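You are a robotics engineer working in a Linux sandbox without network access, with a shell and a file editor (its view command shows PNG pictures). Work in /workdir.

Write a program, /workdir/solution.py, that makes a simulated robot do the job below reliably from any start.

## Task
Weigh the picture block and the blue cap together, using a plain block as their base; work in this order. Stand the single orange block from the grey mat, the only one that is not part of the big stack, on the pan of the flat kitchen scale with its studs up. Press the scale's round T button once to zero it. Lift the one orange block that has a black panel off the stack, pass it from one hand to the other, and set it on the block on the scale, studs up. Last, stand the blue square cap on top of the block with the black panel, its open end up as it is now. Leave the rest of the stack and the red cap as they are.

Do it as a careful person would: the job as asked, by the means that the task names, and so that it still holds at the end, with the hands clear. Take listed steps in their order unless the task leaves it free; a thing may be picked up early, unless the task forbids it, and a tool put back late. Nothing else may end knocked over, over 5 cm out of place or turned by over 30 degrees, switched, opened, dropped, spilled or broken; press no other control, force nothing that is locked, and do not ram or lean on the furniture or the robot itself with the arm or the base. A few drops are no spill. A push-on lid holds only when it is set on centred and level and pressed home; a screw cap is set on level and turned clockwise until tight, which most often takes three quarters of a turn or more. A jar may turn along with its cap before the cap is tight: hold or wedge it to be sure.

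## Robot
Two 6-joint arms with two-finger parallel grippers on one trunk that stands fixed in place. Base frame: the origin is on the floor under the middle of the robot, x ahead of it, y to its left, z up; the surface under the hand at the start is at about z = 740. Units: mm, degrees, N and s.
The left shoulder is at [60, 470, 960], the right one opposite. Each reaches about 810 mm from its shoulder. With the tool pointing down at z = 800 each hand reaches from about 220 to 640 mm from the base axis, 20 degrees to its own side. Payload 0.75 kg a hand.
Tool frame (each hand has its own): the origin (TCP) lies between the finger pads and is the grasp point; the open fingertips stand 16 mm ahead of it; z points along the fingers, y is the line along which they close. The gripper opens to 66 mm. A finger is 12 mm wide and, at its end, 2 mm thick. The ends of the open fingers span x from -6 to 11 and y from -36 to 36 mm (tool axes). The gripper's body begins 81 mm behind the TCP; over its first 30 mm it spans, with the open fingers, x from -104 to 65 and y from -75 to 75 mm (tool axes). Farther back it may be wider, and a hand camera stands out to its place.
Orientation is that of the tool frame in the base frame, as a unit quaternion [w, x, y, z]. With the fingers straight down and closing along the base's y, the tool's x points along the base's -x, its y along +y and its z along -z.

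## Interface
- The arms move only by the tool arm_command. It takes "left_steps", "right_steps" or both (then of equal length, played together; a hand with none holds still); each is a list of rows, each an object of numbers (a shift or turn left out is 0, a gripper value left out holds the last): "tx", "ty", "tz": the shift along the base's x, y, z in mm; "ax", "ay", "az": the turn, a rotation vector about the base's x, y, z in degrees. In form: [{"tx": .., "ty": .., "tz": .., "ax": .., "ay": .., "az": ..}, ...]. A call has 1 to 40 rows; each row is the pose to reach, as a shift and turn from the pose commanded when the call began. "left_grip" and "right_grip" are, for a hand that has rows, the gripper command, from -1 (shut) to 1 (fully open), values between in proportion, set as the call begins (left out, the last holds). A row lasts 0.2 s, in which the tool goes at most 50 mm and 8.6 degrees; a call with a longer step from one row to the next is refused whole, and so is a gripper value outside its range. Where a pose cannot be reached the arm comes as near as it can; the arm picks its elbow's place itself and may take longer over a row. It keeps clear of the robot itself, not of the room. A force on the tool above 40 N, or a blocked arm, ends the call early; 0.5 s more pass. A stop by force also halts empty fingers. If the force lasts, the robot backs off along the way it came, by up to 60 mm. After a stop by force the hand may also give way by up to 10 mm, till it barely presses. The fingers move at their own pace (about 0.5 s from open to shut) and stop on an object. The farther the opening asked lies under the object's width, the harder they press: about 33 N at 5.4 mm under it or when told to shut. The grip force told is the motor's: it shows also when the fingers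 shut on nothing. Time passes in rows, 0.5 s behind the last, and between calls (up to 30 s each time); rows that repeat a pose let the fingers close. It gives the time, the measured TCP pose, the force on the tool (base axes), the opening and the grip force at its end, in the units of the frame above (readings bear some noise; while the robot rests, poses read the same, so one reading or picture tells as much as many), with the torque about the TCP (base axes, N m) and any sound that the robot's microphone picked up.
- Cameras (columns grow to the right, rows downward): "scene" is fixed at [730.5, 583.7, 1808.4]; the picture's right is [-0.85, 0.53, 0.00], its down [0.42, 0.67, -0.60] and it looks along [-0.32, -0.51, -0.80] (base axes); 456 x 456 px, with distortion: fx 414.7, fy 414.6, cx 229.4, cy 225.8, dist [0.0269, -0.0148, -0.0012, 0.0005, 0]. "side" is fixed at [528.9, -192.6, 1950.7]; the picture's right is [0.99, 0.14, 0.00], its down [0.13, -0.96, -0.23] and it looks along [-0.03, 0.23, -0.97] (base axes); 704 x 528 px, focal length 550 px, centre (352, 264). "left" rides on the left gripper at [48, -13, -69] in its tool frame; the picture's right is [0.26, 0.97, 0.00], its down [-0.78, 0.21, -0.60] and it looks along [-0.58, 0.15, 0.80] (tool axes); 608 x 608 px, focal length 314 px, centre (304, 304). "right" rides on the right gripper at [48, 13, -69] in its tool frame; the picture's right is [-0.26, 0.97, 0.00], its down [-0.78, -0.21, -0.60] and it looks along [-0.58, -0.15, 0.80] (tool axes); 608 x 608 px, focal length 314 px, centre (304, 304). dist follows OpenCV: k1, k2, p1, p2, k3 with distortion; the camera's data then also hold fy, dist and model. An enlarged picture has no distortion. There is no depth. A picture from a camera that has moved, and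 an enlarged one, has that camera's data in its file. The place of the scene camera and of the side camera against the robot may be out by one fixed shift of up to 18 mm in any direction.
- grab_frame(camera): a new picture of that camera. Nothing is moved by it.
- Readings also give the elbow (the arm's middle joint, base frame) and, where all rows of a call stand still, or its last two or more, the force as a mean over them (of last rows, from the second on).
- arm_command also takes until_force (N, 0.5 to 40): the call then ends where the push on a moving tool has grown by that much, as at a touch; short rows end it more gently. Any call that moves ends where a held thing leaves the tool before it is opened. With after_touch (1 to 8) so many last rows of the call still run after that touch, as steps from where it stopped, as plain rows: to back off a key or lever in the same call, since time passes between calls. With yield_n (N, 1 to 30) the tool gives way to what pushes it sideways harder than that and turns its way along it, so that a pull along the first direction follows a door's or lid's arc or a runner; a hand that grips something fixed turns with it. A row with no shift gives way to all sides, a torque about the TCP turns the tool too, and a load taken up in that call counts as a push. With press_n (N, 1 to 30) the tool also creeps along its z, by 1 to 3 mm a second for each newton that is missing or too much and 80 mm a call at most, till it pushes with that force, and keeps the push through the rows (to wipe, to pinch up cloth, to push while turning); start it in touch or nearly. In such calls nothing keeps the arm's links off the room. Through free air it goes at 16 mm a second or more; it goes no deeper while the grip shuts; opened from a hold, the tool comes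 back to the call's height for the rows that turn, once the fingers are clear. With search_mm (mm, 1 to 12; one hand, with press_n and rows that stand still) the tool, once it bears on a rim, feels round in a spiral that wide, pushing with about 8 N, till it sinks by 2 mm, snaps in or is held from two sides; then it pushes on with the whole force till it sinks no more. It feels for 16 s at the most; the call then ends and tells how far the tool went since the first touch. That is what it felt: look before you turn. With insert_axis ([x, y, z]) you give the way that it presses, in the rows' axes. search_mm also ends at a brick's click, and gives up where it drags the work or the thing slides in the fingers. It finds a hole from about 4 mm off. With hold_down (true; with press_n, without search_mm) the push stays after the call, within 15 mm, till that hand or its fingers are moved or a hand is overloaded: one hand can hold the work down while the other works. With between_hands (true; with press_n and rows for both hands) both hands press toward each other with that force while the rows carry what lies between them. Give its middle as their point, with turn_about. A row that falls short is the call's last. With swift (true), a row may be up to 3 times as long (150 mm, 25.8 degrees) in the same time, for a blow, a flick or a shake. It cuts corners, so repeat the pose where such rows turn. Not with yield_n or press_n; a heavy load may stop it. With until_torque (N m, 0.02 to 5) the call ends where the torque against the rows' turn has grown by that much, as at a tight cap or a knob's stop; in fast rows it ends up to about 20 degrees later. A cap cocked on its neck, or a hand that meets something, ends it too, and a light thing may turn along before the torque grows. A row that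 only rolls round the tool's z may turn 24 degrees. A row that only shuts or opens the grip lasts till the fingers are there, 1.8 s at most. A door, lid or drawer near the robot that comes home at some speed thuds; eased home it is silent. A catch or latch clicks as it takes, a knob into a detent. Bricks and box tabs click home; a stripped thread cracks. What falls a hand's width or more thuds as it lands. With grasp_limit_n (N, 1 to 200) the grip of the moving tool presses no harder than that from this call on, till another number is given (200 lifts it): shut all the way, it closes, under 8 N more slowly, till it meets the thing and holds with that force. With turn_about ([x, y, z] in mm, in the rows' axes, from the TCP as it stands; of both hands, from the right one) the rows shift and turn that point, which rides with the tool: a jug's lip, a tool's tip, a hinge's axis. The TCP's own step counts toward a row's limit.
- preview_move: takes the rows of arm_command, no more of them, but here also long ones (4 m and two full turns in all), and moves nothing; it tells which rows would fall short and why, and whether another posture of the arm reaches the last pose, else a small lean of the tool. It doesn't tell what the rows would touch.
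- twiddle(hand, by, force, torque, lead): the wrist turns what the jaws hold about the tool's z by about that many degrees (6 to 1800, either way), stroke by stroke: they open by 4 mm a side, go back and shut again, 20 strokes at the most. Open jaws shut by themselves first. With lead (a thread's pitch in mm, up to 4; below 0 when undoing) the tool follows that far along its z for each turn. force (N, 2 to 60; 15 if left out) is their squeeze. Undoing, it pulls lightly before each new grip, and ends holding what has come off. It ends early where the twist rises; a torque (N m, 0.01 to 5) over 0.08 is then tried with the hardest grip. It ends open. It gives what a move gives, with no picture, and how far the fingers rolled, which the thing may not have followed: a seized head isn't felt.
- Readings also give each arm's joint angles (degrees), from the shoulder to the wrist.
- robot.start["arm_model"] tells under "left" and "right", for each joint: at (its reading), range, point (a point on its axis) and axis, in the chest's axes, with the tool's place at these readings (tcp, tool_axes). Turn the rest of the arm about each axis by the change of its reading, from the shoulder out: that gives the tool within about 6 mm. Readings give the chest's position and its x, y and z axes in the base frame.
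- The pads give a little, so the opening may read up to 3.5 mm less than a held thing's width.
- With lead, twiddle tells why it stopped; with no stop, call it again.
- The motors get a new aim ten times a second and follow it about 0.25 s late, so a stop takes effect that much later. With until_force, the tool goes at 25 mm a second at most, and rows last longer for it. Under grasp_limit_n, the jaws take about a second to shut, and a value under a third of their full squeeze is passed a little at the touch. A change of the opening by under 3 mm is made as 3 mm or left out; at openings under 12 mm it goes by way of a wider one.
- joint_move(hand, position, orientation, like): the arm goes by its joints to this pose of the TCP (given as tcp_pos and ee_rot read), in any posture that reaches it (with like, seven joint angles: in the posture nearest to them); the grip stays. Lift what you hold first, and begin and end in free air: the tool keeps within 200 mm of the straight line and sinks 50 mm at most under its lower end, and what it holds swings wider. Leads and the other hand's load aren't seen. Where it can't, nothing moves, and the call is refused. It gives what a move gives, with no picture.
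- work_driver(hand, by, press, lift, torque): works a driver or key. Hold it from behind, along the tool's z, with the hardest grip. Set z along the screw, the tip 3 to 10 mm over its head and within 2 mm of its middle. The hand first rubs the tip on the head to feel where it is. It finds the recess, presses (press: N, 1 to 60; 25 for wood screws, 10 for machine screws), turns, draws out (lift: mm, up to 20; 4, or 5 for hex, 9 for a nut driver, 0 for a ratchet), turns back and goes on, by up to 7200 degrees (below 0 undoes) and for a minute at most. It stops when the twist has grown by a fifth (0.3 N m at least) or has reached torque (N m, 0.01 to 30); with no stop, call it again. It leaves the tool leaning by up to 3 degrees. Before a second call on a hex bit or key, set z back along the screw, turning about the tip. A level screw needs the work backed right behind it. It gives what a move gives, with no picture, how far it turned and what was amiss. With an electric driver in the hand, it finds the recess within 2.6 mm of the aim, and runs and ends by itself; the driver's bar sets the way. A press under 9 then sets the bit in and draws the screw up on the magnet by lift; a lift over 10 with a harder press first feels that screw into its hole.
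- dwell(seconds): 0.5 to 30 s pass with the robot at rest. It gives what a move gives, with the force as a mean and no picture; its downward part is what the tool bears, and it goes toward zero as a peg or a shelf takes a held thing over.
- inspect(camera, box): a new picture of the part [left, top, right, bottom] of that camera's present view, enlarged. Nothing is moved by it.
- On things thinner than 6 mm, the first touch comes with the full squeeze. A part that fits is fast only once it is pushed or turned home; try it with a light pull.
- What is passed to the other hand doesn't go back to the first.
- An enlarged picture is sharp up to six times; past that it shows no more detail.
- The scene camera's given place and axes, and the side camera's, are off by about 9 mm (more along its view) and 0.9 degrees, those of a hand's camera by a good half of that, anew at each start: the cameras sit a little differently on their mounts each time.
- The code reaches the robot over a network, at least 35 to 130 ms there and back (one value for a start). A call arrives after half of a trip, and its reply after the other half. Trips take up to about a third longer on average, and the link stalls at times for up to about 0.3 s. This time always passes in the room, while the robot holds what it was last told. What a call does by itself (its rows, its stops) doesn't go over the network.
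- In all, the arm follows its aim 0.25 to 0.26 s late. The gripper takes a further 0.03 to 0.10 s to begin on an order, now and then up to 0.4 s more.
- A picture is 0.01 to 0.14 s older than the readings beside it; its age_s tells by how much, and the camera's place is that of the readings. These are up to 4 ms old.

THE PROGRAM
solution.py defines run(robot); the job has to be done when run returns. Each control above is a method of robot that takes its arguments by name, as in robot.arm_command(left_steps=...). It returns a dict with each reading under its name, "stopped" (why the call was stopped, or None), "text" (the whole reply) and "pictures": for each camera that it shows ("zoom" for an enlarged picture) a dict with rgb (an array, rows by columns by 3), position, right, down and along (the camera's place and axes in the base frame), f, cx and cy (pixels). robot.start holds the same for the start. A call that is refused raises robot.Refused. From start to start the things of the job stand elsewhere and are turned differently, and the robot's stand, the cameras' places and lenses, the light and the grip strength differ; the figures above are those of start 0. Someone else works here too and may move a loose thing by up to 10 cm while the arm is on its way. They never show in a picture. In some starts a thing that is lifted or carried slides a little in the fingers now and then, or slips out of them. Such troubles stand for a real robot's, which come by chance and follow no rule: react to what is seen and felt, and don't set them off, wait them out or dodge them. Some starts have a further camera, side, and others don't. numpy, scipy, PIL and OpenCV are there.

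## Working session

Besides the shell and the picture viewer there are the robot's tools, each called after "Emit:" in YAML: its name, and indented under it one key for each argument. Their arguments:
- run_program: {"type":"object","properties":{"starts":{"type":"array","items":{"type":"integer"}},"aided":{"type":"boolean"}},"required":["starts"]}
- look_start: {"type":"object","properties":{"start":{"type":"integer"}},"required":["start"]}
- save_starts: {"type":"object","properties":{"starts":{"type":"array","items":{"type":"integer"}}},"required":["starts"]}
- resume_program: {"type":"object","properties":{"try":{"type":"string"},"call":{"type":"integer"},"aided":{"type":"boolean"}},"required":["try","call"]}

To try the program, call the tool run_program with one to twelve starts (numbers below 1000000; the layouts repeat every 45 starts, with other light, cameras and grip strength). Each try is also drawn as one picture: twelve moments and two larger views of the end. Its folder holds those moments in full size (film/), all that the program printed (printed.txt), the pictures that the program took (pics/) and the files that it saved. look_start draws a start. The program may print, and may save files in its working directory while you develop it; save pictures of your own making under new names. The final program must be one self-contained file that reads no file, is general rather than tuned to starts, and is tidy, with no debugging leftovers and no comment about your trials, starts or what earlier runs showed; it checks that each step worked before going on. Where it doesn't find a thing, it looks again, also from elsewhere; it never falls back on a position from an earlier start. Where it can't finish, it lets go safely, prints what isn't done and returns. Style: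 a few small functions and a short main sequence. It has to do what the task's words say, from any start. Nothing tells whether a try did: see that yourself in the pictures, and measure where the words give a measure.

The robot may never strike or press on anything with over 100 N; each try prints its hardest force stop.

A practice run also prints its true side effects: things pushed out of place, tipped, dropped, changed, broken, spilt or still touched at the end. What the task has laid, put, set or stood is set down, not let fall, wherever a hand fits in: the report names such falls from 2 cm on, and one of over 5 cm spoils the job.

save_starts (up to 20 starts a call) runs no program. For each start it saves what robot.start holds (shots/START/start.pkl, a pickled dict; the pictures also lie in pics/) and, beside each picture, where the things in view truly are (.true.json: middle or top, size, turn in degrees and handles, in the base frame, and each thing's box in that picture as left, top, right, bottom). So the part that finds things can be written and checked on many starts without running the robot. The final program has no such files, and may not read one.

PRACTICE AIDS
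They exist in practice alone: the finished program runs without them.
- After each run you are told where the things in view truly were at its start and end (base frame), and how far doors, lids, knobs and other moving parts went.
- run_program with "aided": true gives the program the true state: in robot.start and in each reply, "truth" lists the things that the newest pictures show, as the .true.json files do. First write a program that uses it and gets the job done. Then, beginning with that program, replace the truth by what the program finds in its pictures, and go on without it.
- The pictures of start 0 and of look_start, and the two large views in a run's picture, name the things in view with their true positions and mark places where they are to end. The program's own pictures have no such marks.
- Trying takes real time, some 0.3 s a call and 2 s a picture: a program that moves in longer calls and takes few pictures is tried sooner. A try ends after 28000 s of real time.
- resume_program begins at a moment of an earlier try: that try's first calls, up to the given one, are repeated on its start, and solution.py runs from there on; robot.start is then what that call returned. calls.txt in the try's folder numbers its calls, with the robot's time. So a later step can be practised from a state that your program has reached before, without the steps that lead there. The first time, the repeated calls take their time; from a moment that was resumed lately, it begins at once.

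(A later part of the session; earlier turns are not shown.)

```bash
cd /workdir; cat src/c_vision.py
```

```text
# ---------------------------------------------------------------- pictures and model fitting

RESTING = np.array([40, 40, 1.0, 0.1, 0.1, 15])
LOOSE = np.array([25, 25, 25, 12, 12, 12.0])
FIXED_CAMERA = np.array([7, 7, 9, 0.6, 0.6, 0.6])
HAND_CAMERA = np.array([8, 8, 8, 3, 3, 3.0])


def ramp(x, low, high):
    return np.clip((x - low) / (high - low), 0, 1)


def membership(rgb, colour):
    """How surely pixels have one of the things' colours, from 0 to 1."""
    r, g, b = np.moveaxis(rgb, -1, 0)
    if colour == GREEN:
        return ramp(g - (r + b) / 2, -5, 20)
    if colour == BLUE:
        return ramp((b - np.maximum(r, 0.8 * g + 0.2 * r)) / (b + 25), 0.17, 0.33)
    hue, saturation = (g - b) / np.maximum(r - b, 1), (r - b) / (r + 20)
    if colour == RED:
        return ramp(saturation, 0.25, 0.45) * ramp(-hue, -0.25, -0.15)
    glare = ramp(r, 225, 250)
    return ramp(saturation + 0.33 * glare, 0.5, 0.66) * ramp(hue, 0.15, 0.27) * ramp(r, 45, 75)


class View:
    """An undistorted picture with its camera's pose."""

    def __init__(self, picture, camera):
        rgb = np.ascontiguousarray(picture["rgb"])
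        self.camera, self.f = camera, picture["f"]
        self.centre = np.array([picture["cx"], picture["cy"]]) - 0.5
        if picture.get("dist") is not None:
            K = np.array([[self.f, 0, self.centre[0]], [0, self.f, self.centre[1]], [0, 0, 1]])
            given = K * [[1, 1, 1], [1, picture.get("fy", self.f) / self.f, 1], [1, 1, 1]]
            maps = cv2.initUndistortRectifyMap(given, np.array(picture["dist"], float), None, K, rgb.shape[1::-1],
                                               cv2.CV_32FC1)
            rgb = cv2.remap(rgb, *maps, cv2.INTER_CUBIC, borderMode=cv2.BORDER_REPLICATE)
        self.rgb = cv2.GaussianBlur(rgb.astype(np.float32), (0, 0), 0.8)
        self.size = np.array(rgb.shape[1::-1])
        axes = np.array([picture["right"], picture["down"], picture["along"]], float).T
        self.T = pose(picture["position"], Rotation.from_matrix(axes).as_matrix())
        self.free = np.ones(rgb.shape[:2], np.float32)

    def project(self, points):
        local = apply(inv(self.T), points)
        return self.f * local[..., :2] / np.maximum(local[..., 2:], 1.0) + self.centre, local[..., 2]

    def on_level(self, pixel, z):
        ray = self.T[:3, :3] @ np.r_[(np.asarray(pixel) - self.centre) / self.f, 1]
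        return self.T[:3, 3] + ray * (z - self.T[2, 3]) / min(ray[2], -1e-3)

    def sees(self, pixels, margin=2):
        inside = np.all((pixels > margin) & (pixels < self.size - 1 - margin), axis=-1)
        return inside & (sample(self.free, pixels) > 0.5)


def sample(image, pixels):
    grid = np.clip(pixels, -1e4, 1e4).astype(np.float32).reshape(-1, pixels.shape[-2] if pixels.ndim > 1 else 1, 2)
    values = cv2.remap(image, grid, None, cv2.INTER_LINEAR, borderMode=cv2.BORDER_REPLICATE)
    return values.reshape(pixels.shape[:-1] + image.shape[2:])


def ray_entries(thing, eye, points):
    """For each ray and each box of the thing: where the ray enters it (1 is at the point), else infinity."""
    back, planes = inv(thing.T), thing.shape.planes
    start = apply(back, eye)
    speed = np.einsum("nk,bpk->nbp", apply(back, points) - start, planes[..., :3])
    at = (planes[..., 3] - planes[..., :3] @ start) / np.where(np.abs(speed) < 1e-9, 1e-9, speed)
    enter, leave = np.where(speed < 0, at, -np.inf).max(-1), np.where(speed >= 0, at, np.inf).min(-1)
    return np.where((enter < leave) & (leave > 0), enter, np.inf)


def outline(thing, view, scene, cropped=True):
    """Visible outline points of a thing (in its frame), their outward normals in the picture and their colours."""
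    e, eye = thing.shape.edges, apply(inv(thing.T), view.T[:3, 3])
    sight, mark = unit(eye - e[:, :3]), e[:, 14] > 0
    first, second = np.sum(e[:, 6:9] * sight, 1), np.sum(e[:, 9:12] * sight, 1)
    keep = np.where(mark, first > 0.15, first * second < 0)
    e, sight, mark = e[keep], sight[keep], mark[keep]
    out = unit(np.cross(e[:, 3:6], sight))
    out *= np.sign(np.sum(out * (e[:, 9:12] + e[:, 6:9] * ~mark[:, None]), 1))[:, None]
    local = e[:, :3] + out * e[:, 12:13]
    points, beside = apply(thing.T, local), apply(thing.T, local + 2.0 * out * ~mark[:, None])
    if not len(e):
        return local, np.zeros((0, 2)), e[:, 13]
    pixels, depth = view.project(points)
    keep = (depth > 20) & (view.sees(pixels) | (not cropped))
    for other in scene:
        entry = ray_entries(other, view.T[:3, 3], beside)
        if other is thing:
            entry[e[:, 15:16] == np.arange(entry.shape[1])] = np.inf
        blends = ~mark & (other.shape.colour == thing.shape.colour)
        keep &= entry.min(1, initial=np.inf) >= np.where(blends, np.inf, 1 - 3 / depth.clip(20))
    along = view.project(apply(thing.T, local + e[:, 3:6]))[0] - pixels
    normal = unit(along[:, ::-1] * (1, -1))
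    normal *= np.sign(np.sum(normal * (view.project(apply(thing.T, local + out))[0] - pixels), 1))[:, None]
    return local[keep], normal[keep], e[keep, 13]


def edge_profiles(view, pixels, normals, colours, reach):
    """How much each place within `reach` pixels along the normals looks like the expected edge."""
    across = np.arange(-reach - 3, reach + 4)
    grid = pixels[:, None] + across[:, None] * normals[:, None]
    sideways = 1.5 * normals[:, None, ::-1] * (1, -1)
    rgb = sum(sample(view.rgb, grid + k * sideways) for k in (-1, 0, 1)) / 3
    change = rgb[:, 4:-2] - rgb[:, 2:-4]
    strength = norm(change, axis=-1)
    for colour in np.unique(colours):
        rows = colours == colour
        if colour == DARKER:
            strength[rows] *= change[rows].sum(-1) > 0
        elif colour != ANY:
            member = membership(rgb[rows], colour)
            strength[rows] *= ramp(member[:, :-6] - member[:, 6:], 0.15, 0.5)
    usable = view.sees(grid, 0)
    return strength * usable[:, :-6] * usable[:, 6:]


def common_offset(profiles, normals, reach):
    """The shift of the whole outline that most of the edge points agree with."""
    votes = cv2.dilate(np.minimum(profiles, 25).astype(np.float32), np.ones((1, reach // 6 * 2 + 1)))
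    votes = cv2.blur(votes, (reach // 6 * 2 + 1, 1))
    steps = np.linspace(-reach, reach, 31)
    shifts = np.array([s for s in product(steps, steps) if norm(s) <= reach])
    index = np.rint(shifts @ normals.T + reach).astype(int).clip(0, 2 * reach)
    total = votes[np.arange(len(normals)), index].sum(1)
    return shifts[np.argmax(total * (1 - 0.15 * norm(shifts, axis=1) / reach))]


def match_edges(thing, view, scene, reach_mm, vote):
    """Outline points, their normals, where their edges were found and whether they were."""
    local, normals, colours = outline(thing, view, scene)
    if len(local) < 6:
        return None
    pixels, depth = view.project(apply(thing.T, local))
    reach = int(np.clip(reach_mm * view.f / np.median(depth), 3, 110))
    profiles = edge_profiles(view, pixels, normals, colours, reach)
    expected = normals @ common_offset(profiles, normals, reach) if vote else np.zeros(len(local))
    distance = (np.arange(-reach, reach + 1) - expected[:, None]) / (reach * (0.3 if vote else 0.7) + 1)
    peaks = np.zeros_like(profiles)
    middle = profiles[:, 1:-1]
    peaks[:, 1:-1] = middle * ((middle >= profiles[:, :-2]) & (middle >= profiles[:, 2:]) & (middle > 7))
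    merit = np.sqrt(peaks) * np.exp(-0.5 * distance ** 2)
    best, rows = merit.argmax(1).clip(1, 2 * reach - 1), np.arange(len(local))
    a, b, c = (profiles[rows, best + k] for k in (-1, 0, 1))
    offset = best - reach + 0.5 * (a - c) / np.minimum(a - 2 * b + c, -1e-6)
    found = merit[rows, best] > 0.5
    return local, normals, pixels + np.where(found, offset, 0)[:, None] * normals, found


def edge_errors(thing, view, match):
    """Distances in mm from the outline to its edges, and how they change as the thing or the view moves."""
    local, normals, edges, _ = match
    points = apply(thing.T, local)
    pixels, depth = view.project(points)
    error = np.sum((pixels - edges) * normals, 1) * depth / view.f
    push = np.c_[normals, -np.sum(normals * (pixels - view.centre), 1) / view.f] @ view.T[:3, :3].T
    by_thing, by_view = (np.c_[push, np.radians(np.cross(points - T[:3, 3], push))] for T in (thing.T, view.T))
    return error, np.hypot(0.5, depth / view.f), by_thing, -by_view


def fit(things, views, slack, scene=(), reach=25.0, anchors=()):
    """Adjusts the poses in `slack` (thing or view: spread) until the outlines lie on the pictures' edges.

    Returns for each thing the share of its outline that was met, and the number of points that did."""
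    scene = list(things) + [t for t in scene if t not in things]
    column = {item: slice(6 * i, 6 * i + 6) for i, item in enumerate(slack)}
    before = {item: item.T for item in slack} | dict(anchors)
    weight = np.concatenate([np.asarray(s, float) ** -2 for s in slack.values()]) if slack else None
    for stage, span in enumerate([reach, max(reach / 2, 4), max(reach / 4, 3), 3.5, 2.5]):
        matches = [(t, v, match_edges(t, v, scene, span, stage == 0 and reach > 6)) for t in things for v in views]
        matches = [m for m in matches if m[2] is not None]
        for tolerance in np.geomspace(span, max(span / 5, 0.7), 5) if slack else ():
            H = np.diag(weight)
            g = weight * np.concatenate([step_between(before[item], item.T) for item in slack])
            for thing, view, match in matches:
                error, noise, *rates = edge_errors(thing, view, match)
                J = np.zeros((len(error), len(g)))
                for item, rate in zip((thing, view), rates):
                    if item in slack:
                        J[:, column[item]] = rate
                spread = np.maximum(tolerance, noise)
                w = 0.3 * match[3] / (1 + (error / spread) ** 2) ** 2 / np.maximum(noise, tolerance / 3) ** 2
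                H, g = H + J.T @ (J * w[:, None]), g + J.T @ (w * error)
            step = -np.linalg.solve(H, g)
            for item in slack:
                item.T = stepped(item.T, step[column[item]])
    met = {thing: [] for thing in things}
    for thing, view, match in matches:
        error, noise = edge_errors(thing, view, match)[:2]
        met[thing].extend(match[3] & (np.abs(error) < 0.8 + noise))
    return [(np.mean(m) if m else 0.0, int(np.sum(m))) for m in met.values()]


def edge_maps(view, colour, spread):
    """For 16 directions: how clearly an edge of this colour faces that way within `spread` pixels."""
    field = view.rgb.mean(2) / 12 if colour in (ANY, DARKER) else membership(view.rgb, colour) * 3
    gx, gy = (cv2.Sobel(field, cv2.CV_32F, *order, scale=-1 / 4) * view.free for order in ((1, 0), (0, 1)))
    size, kernel, maps = np.hypot(gx, gy) + 1e-6, np.ones((2 * spread + 1,) * 2), []
    for angle in np.arange(16) * np.pi / 8:
        agreement = (gx * np.float32(np.cos(angle)) + gy * np.float32(np.sin(angle))) / size
        agreement = np.abs(agreement) if colour == ANY else agreement
        maps.append(cv2.dilate(ramp(agreement, 0.85, 0.96) * ramp(size, 0.3, 1.0), kernel))
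    return np.pad(maps, ((0, 0), (1, 1), (1, 1)))


def search(group, view, region, level, yaws, tile=90.0, step=6.0):
    """The score and upright pose of the best match, between two corners, for things that share one frame."""
    shape, low, high = group[0].shape, *np.array(region, float)
    centres = [np.r_[xy, level] for xy in product(*map(np.arange, low + tile / 2, high + tile / 2, (tile, tile)))]
    heights = np.arange(-36, 37, 12) if view.camera in ("left", "right") else [0]
    offsets = np.array(list(product(*[np.arange(-tile / 2, tile / 2, step)] * 2, heights)))
    spread = int(np.clip(0.6 * step * view.f / norm(view.T[:3, 3] - np.mean(centres, 0)), 1, 8))
    maps = {colour: edge_maps(view, colour, spread) for colour in np.unique(shape.edges[:, 13])}
    coloured = view.free if shape.colour == ANY else view.free * membership(view.rgb, shape.colour)
    coloured, best = cv2.blur(coloured, (16 * spread,) * 2), (0.0, None)
    for centre in centres:
        middles, depth = view.project(centre + offsets + shape.corners[-1].mean(0))
        likely = offsets[(depth > 50) & view.sees(middles) & (sample(coloured, middles) > 0.1)]
        for yaw in yaws if len(likely) else ():
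            trials = [Thing(thing.name, thing.shape, upright(centre, yaw)) for thing in group]
            outlines = [outline(trial, view, trials, cropped=trial is not trials[0]) for trial in trials]
            local, normals, colours = map(np.concatenate, zip(*outlines))
            pixels = view.project(apply(trials[0].T, local) + likely[:, None])[0]
            u, v = np.moveaxis((pixels + 1.5).clip(0, view.size + 1).astype(int), -1, 0)
            facing = np.rint(np.arctan2(normals[:, 1], normals[:, 0]) * 8 / np.pi).astype(int) % 16
            scores = sum(maps[c][facing[colours == c], v[:, colours == c], u[:, colours == c]].sum(1) for c in maps)
            if scores.max() > best[0] * max(len(local), 20):
                best = scores.max() / max(len(local), 20), upright(centre + likely[scores.argmax()], yaw)
    return best
```

```bash
cd /workdir; cat src/d_kin.py src/e_arm.py
```

```text
# ---------------------------------------------------------------- kinematics and clearance

SHOULDER = {"left": np.array([60, 470, 960.0]), "right": np.array([60, -470, 960.0])}
UPPER_ARM, FOREARM, HAND, CRANK = 305.9, 300.0, 199.7, 11.25
LOWEST, HIGHEST = np.array([(-175, -104, 18, -175, -105, -175), (175, 70, 178, 175, 126, 175)])
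FINGERTIP = np.array([4.5, 0, 16])
OPEN = 66.0


def links_at(hand, q):
    """Elbow positions and tool poses for rows of joint angles."""
    q = np.atleast_2d(q)
    upper, lower = (rot("ZY", np.c_[q[:, 0], q[:, 1] + pitch]) for pitch in (CRANK, q[:, 2]))
    elbow, T = SHOULDER[hand] + UPPER_ARM * upper[..., 2], np.tile(np.eye(4), (len(q), 1, 1))
    T[:, :3, :3] = lower @ rot("ZYZ", q[:, 3:])
    T[:, :3, 3] = elbow + FOREARM * lower[..., 2] + HAND * T[:, :3, 2]
    return elbow, T


def joints_at(hand, poses):
    """Both sets of joint angles for each tool pose; out of reach, the arm is stretched straight."""
    T = np.reshape(poses, (-1, 4, 4))
    wrist = T[:, :3, 3] - HAND * T[:, :3, 2] - SHOULDER[hand]
    span, azimuth = norm(wrist, axis=1), np.arctan2(wrist[:, 1], wrist[:, 0])
    pitch = np.arccos(wrist[:, 2] / span)
    rise, fall = (np.arccos(np.clip((a * a + span ** 2 - b * b) / (2 * a * span), -1, 1))
                  for a, b in ((UPPER_ARM, FOREARM), (FOREARM, UPPER_ARM)))
    M = rot("ZY", np.degrees(np.c_[azimuth, pitch + fall])).transpose(0, 2, 1) @ T[:, :3, :3]
    q = np.degrees(np.c_[azimuth, pitch - rise, rise + fall, np.arctan2(M[:, 1, 2], M[:, 0, 2]),
                         np.arccos(M[:, 2, 2].clip(-1, 1)), np.arctan2(M[:, 2, 1], -M[:, 2, 0])])
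    q += (0, -CRANK, CRANK, 0, 0, 0)
    return np.stack([q, (q * (1, 1, 1, 1, -1, 1) + (180, 180, 180, 0, 180, 0)) % 360 - 180], 1)


def leeway(q):
    """Degrees left to the nearest joint limit."""
    return np.minimum(q - LOWEST, HIGHEST - q).min(-1)


def straight(*poses, mm=20.0, degrees=4.0):
    """Poses at short intervals along straight lines through the given ones."""
    line = [poses[0]]
    for A, B in zip(poses, poses[1:]):
        step = step_between(A, B)
        count = int(max(norm(step[:3]) / mm, norm(step[3:]) / degrees)) + 1
        line += [stepped(A, step * k / count) for k in range(1, count + 1)]
    return line


def trace(hand, poses, q):
    """Joint angles along the poses, going on from q without a flip of the wrist."""
    path = []
    for pair in joints_at(hand, poses):
        pair = q + (pair - q + 180) % 360 - 180
        q = pair[np.abs(pair - q).sum(1).argmin()]
        path.append(q)


def sweep(*postures, degrees=3.0):
    """Joint angles at short intervals through the given postures."""
    legs = [np.linspace(a, b, int(np.abs(b - a).max() / degrees) + 2)[1:] for a, b in zip(postures, postures[1:])]
    return np.vstack([postures[0]] + legs)


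@cache
def gripper_hull(width):
    """Balls (x, y, z, radius) that outline the gripper in the tool frame."""
    sections = [(16, -0.4, 9.3, 0, 2), (-5, -8, 13.5, 2, 10), (-30, -17, 19, 4, 22), (-50, -26, 31, 6, 24)]
    fingers = [(x, side * (width / 2 + y), z, 0.5) for z, *edges in sections
               for x, y, side in product(edges[:2], edges[2:], (-1, 1))]
    rail = product((-14, 14), np.linspace(-63, 63, 5), [-96], [16])
    cameras = [(55, -13, -77, 12), (55, 13, -77, 12), (-55, 0, -118, 18), (-88, 0, -114, 27)]
    return np.array([*fingers, *rail, *cameras, *product([0], [0], (-140, -170, -200), [42])])


def arm_balls(hand, q, hull):
    """The balls of a hull and of the forearm in the base frame, for rows of joint angles."""
    elbow, T = links_at(hand, q)
    wrist = T[:, :3, 3] - HAND * T[:, :3, 2]
    forearm = np.linspace(elbow, wrist, 6, endpoint=False, axis=1)
    centres = np.concatenate([hull[:, :3] @ T[:, :3, :3].transpose(0, 2, 1) + T[:, None, :3, 3], forearm], 1)
    return centres.reshape(-1, 3), np.tile(np.r_[hull[:, 3], [40] * 6], len(T))


def bulk(thing):
    """Points spread through a thing's main box, in its frame."""
    corners = thing.shape.corners[0]
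    return np.array(list(product(*(np.linspace(a, b, int((b - a) / 35) + 2)
                                   for a, b in zip(corners.min(0), corners.max(0))))))


def clearance(centres, radii, things, enough=40.0):
    """The least distance from balls to the table and the things, up to `enough`; mere points need no margin."""
    radii = np.broadcast_to(radii, len(centres))
    least = min(enough, (centres[:, 2] - radii).min() - TABLE)
    for thing in things:
        local, sizes = apply(inv(thing.T), centres), radii + thing.margin * (radii > 0)
        for planes, corners in zip(thing.shape.planes, thing.shape.corners):
            beyond = np.maximum(corners.min(0) - local, local - corners.max(0))
            near = beyond.max(1) < sizes + least
            if near.any():
                depth = (local[near] @ planes[:, :3].T - planes[:, 3]).max(1)
                outside = norm(beyond[near].clip(0), axis=1)
                least = min(least, (np.where(outside > 0, np.maximum(depth, outside), depth) - sizes[near]).min())
    return least


# ---------------------------------------------------------------- an arm

FRICTION = np.array([0.17, 1.0, 0.38, 0.25, 0.33, 0.25])
ROW_KEYS = ("tx", "ty", "tz", "ax", "ay", "az")


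class Setback(Exception):
    """Something did not go as planned."""


class Arm:
    """One arm. Its true tool pose is the pose that is read, times an error that its camera measures."""

    def __init__(self, cell, hand):
        self.cell, self.hand = cell, hand
        self.error, self.lead = np.eye(4), np.zeros(6)
        self.held, self.hold, self.held_width = None, None, 0.0
        self.mount, self.mount_share = None, -1.0
        self.find_mount(cell.robot.start["pictures"][hand])

    def reading(self, name):
        return self.cell.readings[f"{self.hand}_{name}"]

    @property
    def read_pose(self):
        w, x, y, z = self.reading("ee_rot")
        return pose(self.reading("tcp_pos"), Rotation.from_quat([x, y, z, w]).as_matrix())

    @property
    def T(self):
        return self.read_pose @ self.error

    @property
    def width(self):
        return self.reading("gripper_width")

    @property
    def q(self):
        side = -1 if self.hand == "left" else 1
        q = np.delete(self.reading("joint angles"), 2) * (side, 1, 1, side, 1, side)
        exact = trace(self.hand, [self.read_pose], q)[0]
        return exact if np.abs(exact - q).max() < 5 else q

    def command(self, steps, **options):
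        rows = [dict(zip(ROW_KEYS, map(float, step))) for step in steps]
        self.cell.readings = self.cell.robot.arm_command(**{f"{self.hand}_steps": rows}, **options)
        self.cell.clicks += "click" in self.cell.readings["text"]
        stopped = self.cell.readings["stopped"]
        if self.held:
            self.held.T = self.T @ self.hold
            if self.width < self.held_width - 5 or "left the tool" in (stopped or ""):
                lost, self.held = self.held, None
                raise Setback(f"the {lost.name} slipped out of the {self.hand} hand")
        if stopped:
            self.lead = np.zeros(6)
            raise Setback(f"the {self.hand} arm was stopped: {stopped}")

    def follow(self, path):
        """Plays joint angles as rows, each joint led by as much as its friction holds it back."""
        aims = [path[0] + self.lead]
        for before, q in zip(path, path[1:]):
            self.lead = np.clip(self.lead + 6 * (q - before), -FRICTION, FRICTION)
            aims.append(q + self.lead)
        poses = straight(*links_at(self.hand, aims)[1], mm=45, degrees=8)
        for first in range(0, len(poses) - 1, 40):
            self.command([step_between(poses[first], T) for T in poses[first + 1:first + 41]])
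        distance, angle = gap(self.read_pose, links_at(self.hand, path[-1])[1][0])
        if distance > 35 or angle > 12:
            raise Setback(f"the {self.hand} arm fell short by {distance:.0f} mm and {angle:.0f} degrees")

    def postures(self, T):
        """Both sets of joint angles for a true tool pose."""
        return joints_at(self.hand, T @ inv(self.error))[0]

    def line(self, q, *poses, mm=20.0):
        """Joint angles that take the tool from a posture straight through true poses."""
        read = [links_at(self.hand, q)[1][0]] + [T @ inv(self.error) for T in poses]
        return trace(self.hand, straight(*read, mm=mm, degrees=mm / 5), q)

    def balls(self, path, hull):
        return arm_balls(self.hand, path, np.c_[apply(self.error, hull[:, :3]), hull[:, 3]])

    def glide(self, *poses, mm=20.0):
        self.follow(self.line(self.q, *poses, mm=mm))

    def settle(self, T, tolerance=1.0, mm=20.0):
        """Goes straight to a true pose and corrects until the readings agree with it."""
        for _ in range(5):
            distance, angle = gap(self.T, T)
            if distance < tolerance and angle < tolerance:
                return
            self.glide(T, mm=mm)

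    def open(self, width=OPEN):
        self.held = None
        self.command([np.zeros(6)], **{f"{self.hand}_grip": 2 * width / OPEN - 1})

    def view(self):
        """A picture from the hand's camera, placed by where it sees the fingers."""
        picture = self.cell.robot.grab_frame(camera=self.hand)["pictures"][self.hand]
        if self.width > OPEN - 2 and self.mount_share < 0.9:
            self.find_mount(picture)
        view = View(picture, self.hand)
        view.T = self.T @ self.mount
        for side in (-1, 1):
            finger = gripper_hull(self.width)[:32, :3]
            outline_px = view.project(apply(self.T, finger[side * finger[:, 1] >= self.width / 2]))[0]
            hull = cv2.convexHull(np.rint(outline_px).astype(np.int32))
            cv2.fillConvexPoly(view.free, hull, 0)
            cv2.polylines(view.free, [hull], True, 0, 7)
        return view

    def find_mount(self, picture):
        """Finds the camera's true place on the hand from the outline of the open fingers."""
        view = View(picture, self.hand)
        given, view.T = inv(self.read_pose) @ view.T, np.eye(4)
        shape = finger_shape(OPEN, given)
        for start in np.vstack([np.zeros(3)] + [size * np.eye(3) for size in (5, -5, 10, -10)]):
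            fingers = Thing("fingers", shape, shift(*start))
            share = fit([fingers], [view], {fingers: [4, 4, 4, 0.35, 0.35, 0.35]}, reach=8)[0][0]
            if share > self.mount_share:
                self.mount, self.mount_share = given @ inv(fingers.T), share
```

```bash
cd /workdir; cat src/f_cell.py
```

```text
# ---------------------------------------------------------------- the work cell and looking at it

def aimed(position, heading, lean, roll=0.0):
    """A tool pose that leans from straight down toward a heading."""
    return pose(position, rot("ZYZ", [heading, 180 - lean, roll]))


REST = np.array([0, -16, 82, 0, 114, 0.0])
LOOKOUTS = [("left", aimed((270, 150, 1230), 0, 10)), ("right", aimed((280, -290, 1230), 0, 12)),
            ("right", aimed((340, -190, 1230), 52, 55)), ("left", aimed((330, 330, 1200), -50, 12)),
            ("right", aimed((420, -430, 1180), 40, 15)), ("right", aimed((250, -150, 1200), -10, 0))]
KEEP_CLEAR = 30.0
WHOLE_TABLE = ((180, -630), (900, 630))


class Cell:
    """The robot and what is known about the things around it."""

    def __init__(self, robot):
        self.robot, self.readings, self.clicks, self.tried = robot, robot.start, 0, []
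        self.surveyed = self.zeroed = False
        self.left, self.right = Arm(self, "left"), Arm(self, "right")
        self.corrections = {name: np.eye(4) for name in robot.start["pictures"] if name not in SHOULDER}
        self.base = Thing("plain block", add_block(Shape(ORANGE)))
        self.picture, self.stack = Thing("picture block", picture_block_shape()), Thing("stack", stack_shape())
        self.cap, self.red_cap = Thing("blue cap", cap_shape(BLUE)), Thing("red cap", cap_shape(RED))
        self.scale, self.stand = Thing("scale", scale_shape()), Thing("stand", stand_shape(), np.eye(4), KEEP_CLEAR)

    def things(self, *without):
        every = (self.base, self.picture, self.stack, self.cap, self.red_cap, self.scale, self.stand)
        return [thing for thing in every if thing.T is not None and thing not in without]

    def other(self, arm):
        return self.right if arm is self.left else self.left

    def fixed_view(self, name, point=None, radius=190.0):
        """A picture from a fixed camera, enlarged around a point if one is given; None if it isn't in sight."""
        if point is None:
            view = View(self.robot.grab_frame(camera=name)["pictures"][name], name)
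        else:
            whole = View(self.robot.start["pictures"][name], name)
            pixel, depth = whole.project(apply(inv(self.corrections[name]), point))
            if not whole.sees(pixel):
                return None
            half = np.minimum(radius * whole.f / depth, whole.size.min() / 2 - 1)
            pixel = pixel.clip(half, whole.size - half)
            box = [int(edge) for edge in (*(pixel - half), *(pixel + half))]
            view = View(self.robot.inspect(camera=name, box=box)["pictures"]["zoom"], name)
        view.T = self.corrections[name] @ view.T
        return view

    def room(self, arm, path, hull, things, other=None):
        """The least clearance of an arm along a path; the other arm stands as it is unless its posture is given."""
        centres, radii = arm.balls(path, hull)
        second = self.other(arm)
        theirs, their_radii = second.balls(second.q if other is None else other, gripper_hull(OPEN))
        between = (cdist(centres, theirs) - radii[:, None] - their_radii).min()
        return min(between - KEEP_CLEAR / 2, clearance(centres, radii, things))

    def travel(self, arm, goal):
        """Takes an empty hand to a posture, by way of raised ones where things are in the way."""
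        start, hull, things = arm.q, gripper_hull(arm.width), self.things()
        leave, arrive = (np.r_[q[0], -15, 70, q[3:]] for q in (start, goal))
        routes = [sweep(start, *vias, goal) for vias in ([], [arrive], [leave], [leave, arrive])]
        at_ends = self.room(arm, [start, goal], hull, things)
        rooms = [min(self.room(arm, route, hull, things), at_ends - 3, 35) for route in routes]
        note("travel", arm.hand, rooms, at_ends)
        arm.follow(routes[np.argmax(rooms)])
        arm.error = np.eye(4)

    def park(self, arm):
        if np.abs(arm.q - REST).max() > 10 and not arm.held:
            self.travel(arm, REST)


def register(view, things):
    """Turns a view so that the known things lie where it shows them."""
    turns = []
    for thing in things:
        score, T = search([thing], view, around(thing, 90), thing.T[2, 3], [yaw_of(thing.T)])
        if score > 0.55:
            sight = thing.middle - view.T[:3, 3]
            turns.append(np.cross(unit(sight + T[:3, 3] - thing.T[:3, 3]), unit(sight)))
    if turns:
        view.T = stepped(view.T, np.r_[0, 0, 0, np.degrees(np.median(turns, 0))])


def around(thing, distance):
    return thing.T[:2, 3] - distance, thing.T[:2, 3] + distance


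def places(cell, thing):
    """Where a thing may stand: regions, levels and yaws."""
    nearly_square = np.arange(-20, 21, 4)
    if thing is cell.scale:
        return [(((180, -360), (630, 450)), TABLE, nearly_square)]
    if thing is cell.picture and cell.stack.T is None:
        return [(((540, 60), (900, 600)), STACK_FOOT, nearly_square)]
    yaws = {cell.base: np.arange(0, 180, 6), cell.picture: np.arange(0, 360, 6)}.get(thing, np.arange(0, 90, 9))
    supports = {cell.base: [(cell.scale, SCALE_HEIGHT)], cell.cap: [(cell.picture, STUD_TOP)],
                cell.picture: [(cell.stack, 0), (cell.stack, 25), (cell.base, BODY), (cell.base, STUD_TOP)]}
    return [(WHOLE_TABLE, TABLE, yaws)] + [(around(support, 90), support.T[2, 3] + height, yaws)
                                           for support, height in supports.get(thing, []) if cell.surveyed
                                           and support.T is not None]


def room_at(cell, thing, T, *supports):
    """The clearance around the sides of a thing at a pose."""
    return clearance(apply(T, np.maximum(bulk(thing), (-np.inf, -np.inf, 40))), 0, cell.things(thing, *supports))


def find_missing(cell, view):
    """Searches a view for the things whose places aren't known."""
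    for thing in (cell.picture, cell.scale, cell.base, cell.cap, cell.red_cap):
        group = [thing, cell.stack] if thing is cell.picture and cell.stack.T is None else [thing]
        best = 0.62
        for region, level, yaws in places(cell, thing) if thing.T is None else ():
            score, T = search(group, view, region, level, yaws)
            if score > best and room_at(cell, thing, T, *group) > -20:
                best = score
                for member in group:
                    member.T = upright((*T[:2, 3], level), yaw_of(T))


def fit_map(cell, views, given):
    """Fits the things and the views to one another and keeps the corrections of the fixed cameras."""
    things = cell.things(cell.stand, cell.stack, cell.left.held, cell.right.held)
    slack = {thing: RESTING * (5, 5, 1, 1, 1, 1) for thing in things}
    slack |= {view: HAND_CAMERA if view.camera in SHOULDER else FIXED_CAMERA for view in views}
    for reach in (35, 12):
        shares = fit(things, views, slack, cell.things(), reach, zip(views, given))
        if not cell.surveyed:
            cell.stack.T = cell.picture.T
    note("map", views, things, cell, shares, [t.T[:3, 3] for t in things])
    for view, T in zip(views, given):
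        if view.camera in cell.corrections:
            cell.corrections[view.camera] = view.T @ inv(T) @ cell.corrections[view.camera]


def forget_moved(cell, views):
    """Forgets the places of things that the views don't show there any more."""
    for thing in cell.things(cell.stand, cell.stack, cell.left.held, cell.right.held):
        share = fit([thing], views, {thing: RESTING}, cell.things(), 10)[0][0]
        note("still there?", thing, share)
        if share < 0.6:
            thing.T = None


def survey(cell):
    """Finds all things with the fixed cameras and from the hands' lookouts, as many as it takes."""
    cell.park(cell.left)
    cell.park(cell.right)
    views = [cell.fixed_view(name) for name in sorted(cell.corrections, reverse=True)]
    given = [view.T for view in views]
    forget_moved(cell, views)
    for view in views:
        if not cell.surveyed:
            register(view, cell.things(cell.stand, cell.stack))
        find_missing(cell, view)
    for number, (hand, T) in enumerate(LOOKOUTS):
        arm = getattr(cell, hand)
        if (number < 2 or len(cell.things()) < 7) and not arm.held:
            cell.travel(arm, trace(hand, [T], REST)[0])
            views.append(arm.view())
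            given.append(views[-1].T)
            register(views[-1], cell.things(cell.stand, cell.stack))
            find_missing(cell, views[-1])
            cell.park(arm)
    missing = [thing.name for thing in (cell.base, cell.picture, cell.cap, cell.scale) if thing.T is None]
    if missing:
        raise Setback("not found: " + ", ".join(missing))
    fit_map(cell, views, given)
    cell.surveyed = True


def sight(cell, arm, things, reach=25.0):
    """Measures the hand's true pose against things that its camera sees."""
    view = arm.view()
    given = view.T
    share, count = fit(things, [view], {view: HAND_CAMERA}, cell.things(), reach)[0]
    note("sight", view, things, cell, share, count, step_between(given, view.T))
    if share < 0.5 or count < 25:
        raise Setback(f"the {things[0].name} is not where it was")
    arm.error = inv(arm.read_pose) @ view.T @ inv(arm.mount)


def watch(cell, thing, supports, witness=None, spread=LOOSE):
    """Measures a thing against its supports with the fixed cameras and a free hand's camera."""
    point = np.mean([each.middle for each in [thing, *supports[:1]]], 0)
    views = [view for view in (cell.fixed_view(name, point) for name in cell.corrections) if view]
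    slack = {view: FIXED_CAMERA / 3 for view in views if supports}
    if witness:
        views.append(witness.view())
        slack[views[-1]] = HAND_CAMERA
    before = thing.T
    fit(supports, views, slack, cell.things(), 30)
    shares = fit([thing] + supports, views, slack | {thing: spread}, cell.things(), 35)
    note("watch", views, [thing] + supports, cell, shares, step_between(before, thing.T), tilt_of(thing.T))
    for each, (share, _) in zip([thing] + supports[:1], shares):
        if share < 0.4:
            thing.T = before
            raise Setback(f"the {each.name} is not seen where it should be")
```

```bash
cd /workdir; cat src/g_plan.py
```

```text
# ---------------------------------------------------------------- planning

HOVER, SAG = 70.0, 20.0
OFF_STACK = shift(y=-45, z=HOVER)
Plan = namedtuple("Plan", "cost arm grasp start goal sequel", defaults=(np.inf, None, None, None, None, None))


def tip_at(point, heading, lean, roll):
    return aimed(point, heading, lean, roll) @ shift(*-FINGERTIP)


def block_grasps():
    """Tool poses on a block's studs, and their costs: fingers that close along the block hold it more rigidly."""
    grasps = []
    for end, roll in product((-1, 1), (0, 180)):
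        for lean, cost in ((70, 1.5), (55, 2.0), (40, 3.0)):
            tool = tip_at((end * (STUD_X - 9), 0, BODY + 10), 90 + 90 * end, lean, roll)
            grasps.append((tool, cost if roll else cost + 1.5))
        for heading, lean in product((-90, 90), (0, 15, 30, 45, 60)):
            tool = tip_at((end * STUD_X, 0, BODY + 9), heading, lean, roll)
            grasps.append((tool, (lean / 60) ** 2 * (1 if roll else 2)))
    return columns(grasps)


def cap_grasps():
    """Tool poses that pinch one of the cap's walls, and their costs; leaning fingers keep clear of the next wall."""
    grasps = []
    for wall, side, roll in product(range(0, 360, 90), (-1, 1), (0, 180)):
        for lean, ahead, depth in ((0, 0, 22), (15, 0, 22), (30, 10, 20), (45, 20, 15)):
            tool = tip_at(((CAP_SIDE - CAP_WALL) / 2, side * ahead, CAP_HEIGHT - depth), side * 90, lean, roll)
            grasps.append((upright((0, 0, 0), wall) @ tool, (lean / 42) ** 4 + (lean / 60) * (1 if roll else 1.3)))
    return columns(grasps)


def columns(rows):
    return tuple(map(np.array, zip(*rows)))


def approach(tool):
    """Where the hand looks from afar, where it looks again, and the tool pose itself."""
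    return [shift(z=up) @ tool @ shift(z=-back) for up, back in ((30, 105), (22, 28), (0, 0))]


def strain(q, swinging=False):
    """The cost of postures near the end of the reach, near joint limits or, on a straight line, with a flat wrist."""
    cost = (32 / (q[..., 2] - 20).clip(1e-3)) ** 2 + (8 / (leeway(q) - 1).clip(1e-3)) ** 2
    return cost if swinging else cost + (13 / np.abs(q[..., 4]).clip(1e-3)) ** 3


def least_strain(arm, tools):
    return strain(joints_at(arm.hand, tools)).min(1).reshape(np.shape(tools)[:-2])


def crowding(room):
    return (14 / room) ** 2 if room > 1 else np.inf


def path_cost(cell, arm, path, hull, things, other=None, swinging=False):
    cost = strain(path, swinging).max()
    if cost > 100 or np.abs(np.diff(path, axis=0)).max(initial=0) > 25:
        return np.inf
    return cost + crowding(cell.room(arm, path, hull, things, other))


def best_of(plans):
    return min(plans, key=lambda plan: plan.cost, default=Plan())


def cheapest(bounds, evaluate, tries=300):
    """The best plan that `evaluate` gives for an index; `bounds` holds the least that each can cost."""
    best = Plan()
    for flat in np.argsort(bounds, axis=None)[:tries]:
        if bounds.flat[flat] >= min(0.85 * best.cost, 200):
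            break
        best = best_of([best, evaluate(*np.unravel_index(flat, bounds.shape))])
    return best


def ways_in(cell, arm, tool, things, other=None, width=OPEN):
    """Cost and joint path of the approach to a tool pose, for each posture that makes it."""
    afar, *closer = approach(tool)
    failed = 2 * sum(max(gap(tool, T)) < 12 for T in cell.tried)
    paths = [arm.line(q, *closer, mm=30) for q in arm.postures(afar)]
    ways = [(failed + path_cost(cell, arm, path, gripper_hull(width), things, other), path) for path in paths]
    return [way for way in ways if way[0] < np.inf]


def way_across(cell, arm, thing, grasp, q, start, end):
    """Cost and joint path of a carry: up as little as is safe, across in a straight line or a swing, and down."""
    load = bulk(thing)
    load[load[:, 2] < 1, 2] = -SAG
    load = apply(inv(grasp), load)
    hull, best = np.vstack([gripper_hull(OPEN), np.c_[load, np.zeros(len(load))]]), (np.inf, None)
    free = len(arm.line(q, start @ grasp, mm=30)) + 1
    for swinging, extra in product((False, True), (0, 45, 90, 140)):
        own = extra / 150 + swinging
        if own + 1 > best[0]:
            continue
        up, over = (shift(z=max(start[2, 3], end[2, 3]) + extra - T[2, 3]) @ T @ grasp for T in (start, end))
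        rise = arm.line(q, start @ grasp, up, mm=30)
        middles = [sweep(rise[-1], goal) for goal in arm.postures(over)] if swinging else [arm.line(rise[-1], over, mm=30)]
        for middle in middles:
            path = np.vstack([rise, middle[1:], arm.line(middle[-1], end @ grasp, mm=30)[1:]])
            tilt = max(map(tilt_of, links_at(arm.hand, middle)[1] @ arm.error @ inv(grasp))) if swinging else 0
            cost = own + (tilt / 20) ** 2 + path_cost(cell, arm, path[free:], hull, cell.things(thing), REST, swinging)
            best = (cost, path) if cost < best[0] else best
    return best


def delivery_cost(cell, arm, thing, grasp, q, start, goal):
    """The cost of carrying a thing from a free pose, setting it down at its goal and backing off."""
    cost, path = way_across(cell, arm, thing, grasp, q, start, shift(z=HOVER) @ goal)
    if cost == np.inf:
        return cost
    path = arm.line(path[-1], *approach(goal @ grasp)[::-1], mm=30)
    return cost / 2 + path_cost(cell, arm, path, gripper_hull(OPEN), cell.things(thing), REST)


def plan_move(cell, arms, thing, grasps, goals, start, other=None):
    """The best hand, grasp and goal for moving a thing; grasps and goals come with costs of their own."""
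    (grasps, grasp_costs), (goals, goal_costs) = grasps, goals
    own = np.add.outer(grasp_costs, goal_costs)
    bounds = np.array([own + least_strain(arm, start @ grasps)[:, None]
                       + 1.5 * least_strain(arm, goals @ grasps[:, None]) + 0.5 for arm in arms])

    def deliver(arm, g, cost, path, k):
        cost += delivery_cost(cell, arm, thing, grasps[g], path[-1], shift(z=HOVER) @ start, goals[k])
        return Plan(own[g, k] + cost, arm, grasps[g], path[0], goals[k])

    def evaluate(a, g):
        return best_of(cheapest(bounds[a, g] + cost, partial(deliver, arms[a], g, cost, path), 6)
                       for cost, path in ways_in(cell, arms[a], start @ grasps[g], cell.things(thing), other))

    return cheapest(bounds.min(-1), evaluate)


def plan_delivery(cell, arm, goals):
    """The best goal for the thing that a hand holds."""
    (goals, costs), grasp = goals, inv(arm.hold)

    def evaluate(k):
        return Plan(costs[k] + delivery_cost(cell, arm, arm.held, grasp, arm.q, arm.held.T, goals[k]), arm, goal=goals[k])

    return cheapest(costs + 1.5 * least_strain(arm, goals @ grasp), evaluate, 30)


def plan_relay(cell, arms, thing, grasps, goals):
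    """Like plan_move, but by way of a free spot on the table where that is much easier."""
    direct = plan_move(cell, arms, thing, grasps, goals, thing.T)
    if direct.cost < 7:
        return direct
    spots = free_spots(cell, thing)
    first, second = (np.min([grasps[1] + least_strain(arm, spots[:, None] @ grasps[0])
                             + (costs[:, None] + least_strain(arm, ends[:, None] @ grasps[0])).min(0)
                             for arm in arms], axis=(0, 2)) for ends, costs in ((thing.T[None], np.zeros(1)), goals))

    def evaluate(k):
        there = plan_move(cell, arms, thing, grasps, (spots[k:k + 1], [0]), thing.T)
        on = plan_move(cell, arms, thing, grasps, goals, spots[k]) if there.arm else there
        return there._replace(cost=3 + there.cost / 2 + on.cost, sequel=on)

    return best_of([direct, cheapest(3 + first / 2 + second, evaluate, 8)])


def free_spots(cell, thing):
    """Poses on the table where a thing has room."""
    spots = [upright((x, y, TABLE), yaw) for x, y, yaw in
             product(range(250, 600, 75), range(-360, 100, 40), range(0, 360, 30))]
    return np.array([T for T in spots if room_at(cell, thing, T) > 35])


def press_options(cell):
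    """Ways to press the T button with shut fingers, the easiest first, each with the balls that the hand sweeps."""
    tools, own = columns((tip_at(BUTTON, heading, lean, roll), (lean / 35) ** 2) for heading, lean, roll in
                         product(range(-120, 121, 30), (5, 15, 25, 35), range(0, 360, 30)))
    things, hull, options = cell.things(cell.scale, cell.base), gripper_hull(0.0), []
    for arm in (cell.left, cell.right):
        costs = own + least_strain(arm, cell.scale.T @ tools)
        for tool, cost in zip(tools[costs < 4], costs[costs < 4]):
            balls = np.vstack([apply(T, hull[:, :3]) for T in approach(cell.scale.T @ tool)]), np.tile(hull[:, 3], 3)
            options.append((Plan(cost + crowding(clearance(*balls, things)), arm, tool), balls))
    return sorted(options, key=lambda option: option[0].cost)[:100]


def press_costs(options, base):
    return np.array([plan.cost + crowding(clearance(*balls, [base])) for plan, balls in options])


def plan_press(cell):
    """The best hand and tool pose for the T button."""
    options = press_options(cell)
    costs = press_costs(options, cell.base)

    def evaluate(k):
        plan = options[k][0]
        ways = ways_in(cell, plan.arm, cell.scale.T @ plan.grasp, cell.things(cell.scale), width=0.0)
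        return best_of(plan._replace(cost=costs[k] + cost, start=path[0]) for cost, path in ways)

    return cheapest(costs, evaluate)


def base_goals(cell):
    """Poses of the plain block on the pan, costed by how well the button and the block's top can then be reached."""
    (grasps, grasp_costs), options, goals = block_grasps(), press_options(cell), []
    for x, y, yaw in product((0, 10, 18), (-15, 0, 15), range(70, 121, 10)):
        T = cell.scale.T @ upright(np.add(PAN, (x, y, 0)), yaw)
        cost = (x / 20) ** 2 + (y / 15) ** 2 + ((yaw - 90) / 40) ** 2
        cost += crowding(room_at(cell, cell.base, T, cell.scale))
        cost += press_costs(options, Thing("block", cell.base.shape, T)).min(initial=50)
        cost += (grasp_costs + least_strain(cell.right, T @ shift(z=BODY) @ grasps)).min() / 2
        goals += [(T, cost), (T @ upright((0, 0, 0), 180), cost)]
    goals, costs = columns(goals)
    return goals, costs - costs.min()


def plan_offer(cell, goals):
    """The left hand's plan to lift the picture block and hold it out where the right hand can best take it on."""
    left, thing, (grasps, grasp_costs) = cell.left, cell.picture, block_grasps()
    spots, heights = columns((upright((x, y, z), yaw), (z - TABLE) / 150 + (x < 450)) for x, y, z, yaw in
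                             product((400, 470, 540), range(-190, 51, 80), (790, 860, 940), (-15, -30, -45, -75)))
    onward = grasp_costs + 1.5 * least_strain(cell.right, goals[:, None] @ grasps).min(0)
    taking = np.where(grasps[:, 0, 3] > 0, onward + least_strain(cell.right, spots[:, None] @ grasps), np.inf).min(1)
    own = heights[:, None] + np.where(grasps[:, 0, 3] < 0, grasp_costs, np.inf)
    bounds = own + taking[:, None] + least_strain(left, thing.T @ grasps) + least_strain(left, spots[:, None] @ grasps)
    picks = cache(lambda g: ways_in(cell, left, thing.T @ grasps[g], cell.things(thing, cell.stack)))

    def offer(s, g, cost, way):
        across, path = way_across(cell, left, thing, grasps[g], way[-1], thing.T @ OFF_STACK, spots[s])
        onward = plan_taking(cell, spots[s], goals, path[-1]).cost if across < 20 else np.inf
        return Plan(own[s, g] + cost + across + onward, left, grasps[g], way[0], spots[s])

    return cheapest(bounds + 2, lambda s, g: best_of(offer(s, g, *pick) for pick in picks(g)))


def plan_taking(cell, spot, goals, giver=None):
    """The right hand's plan to take the picture block by its free stud and to set it down."""
    grasps, costs = block_grasps()
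    free = grasps[:, 0, 3] > 0
    return plan_move(cell, [cell.right], cell.picture, (grasps[free], costs[free]), (goals, np.zeros(len(goals))),
                     spot, giver)


def plan_witness(cell, arm, point):
    """A posture from which a free hand's camera has a clear view of a point."""
    tools, own = columns((aimed(point, heading, lean, 180) @ shift(x=85, z=-distance), (90 - lean) / 30)
                         for heading, lean, distance in product(range(-150, 151, 15), (45, 60, 75, 90), (200, 260)))
    hull = np.vstack([gripper_hull(OPEN), [(20, 0, 40, 25), (0, 0, 70, 25)]])
    postures = joints_at(arm.hand, tools)

    def evaluate(k, branch):
        q = postures[k, branch]
        return Plan(own[k] + strain(q) + 9 * crowding(cell.room(arm, q, hull, cell.things())), arm, start=q)

    return cheapest(own[:, None] + strain(postures), evaluate)
```

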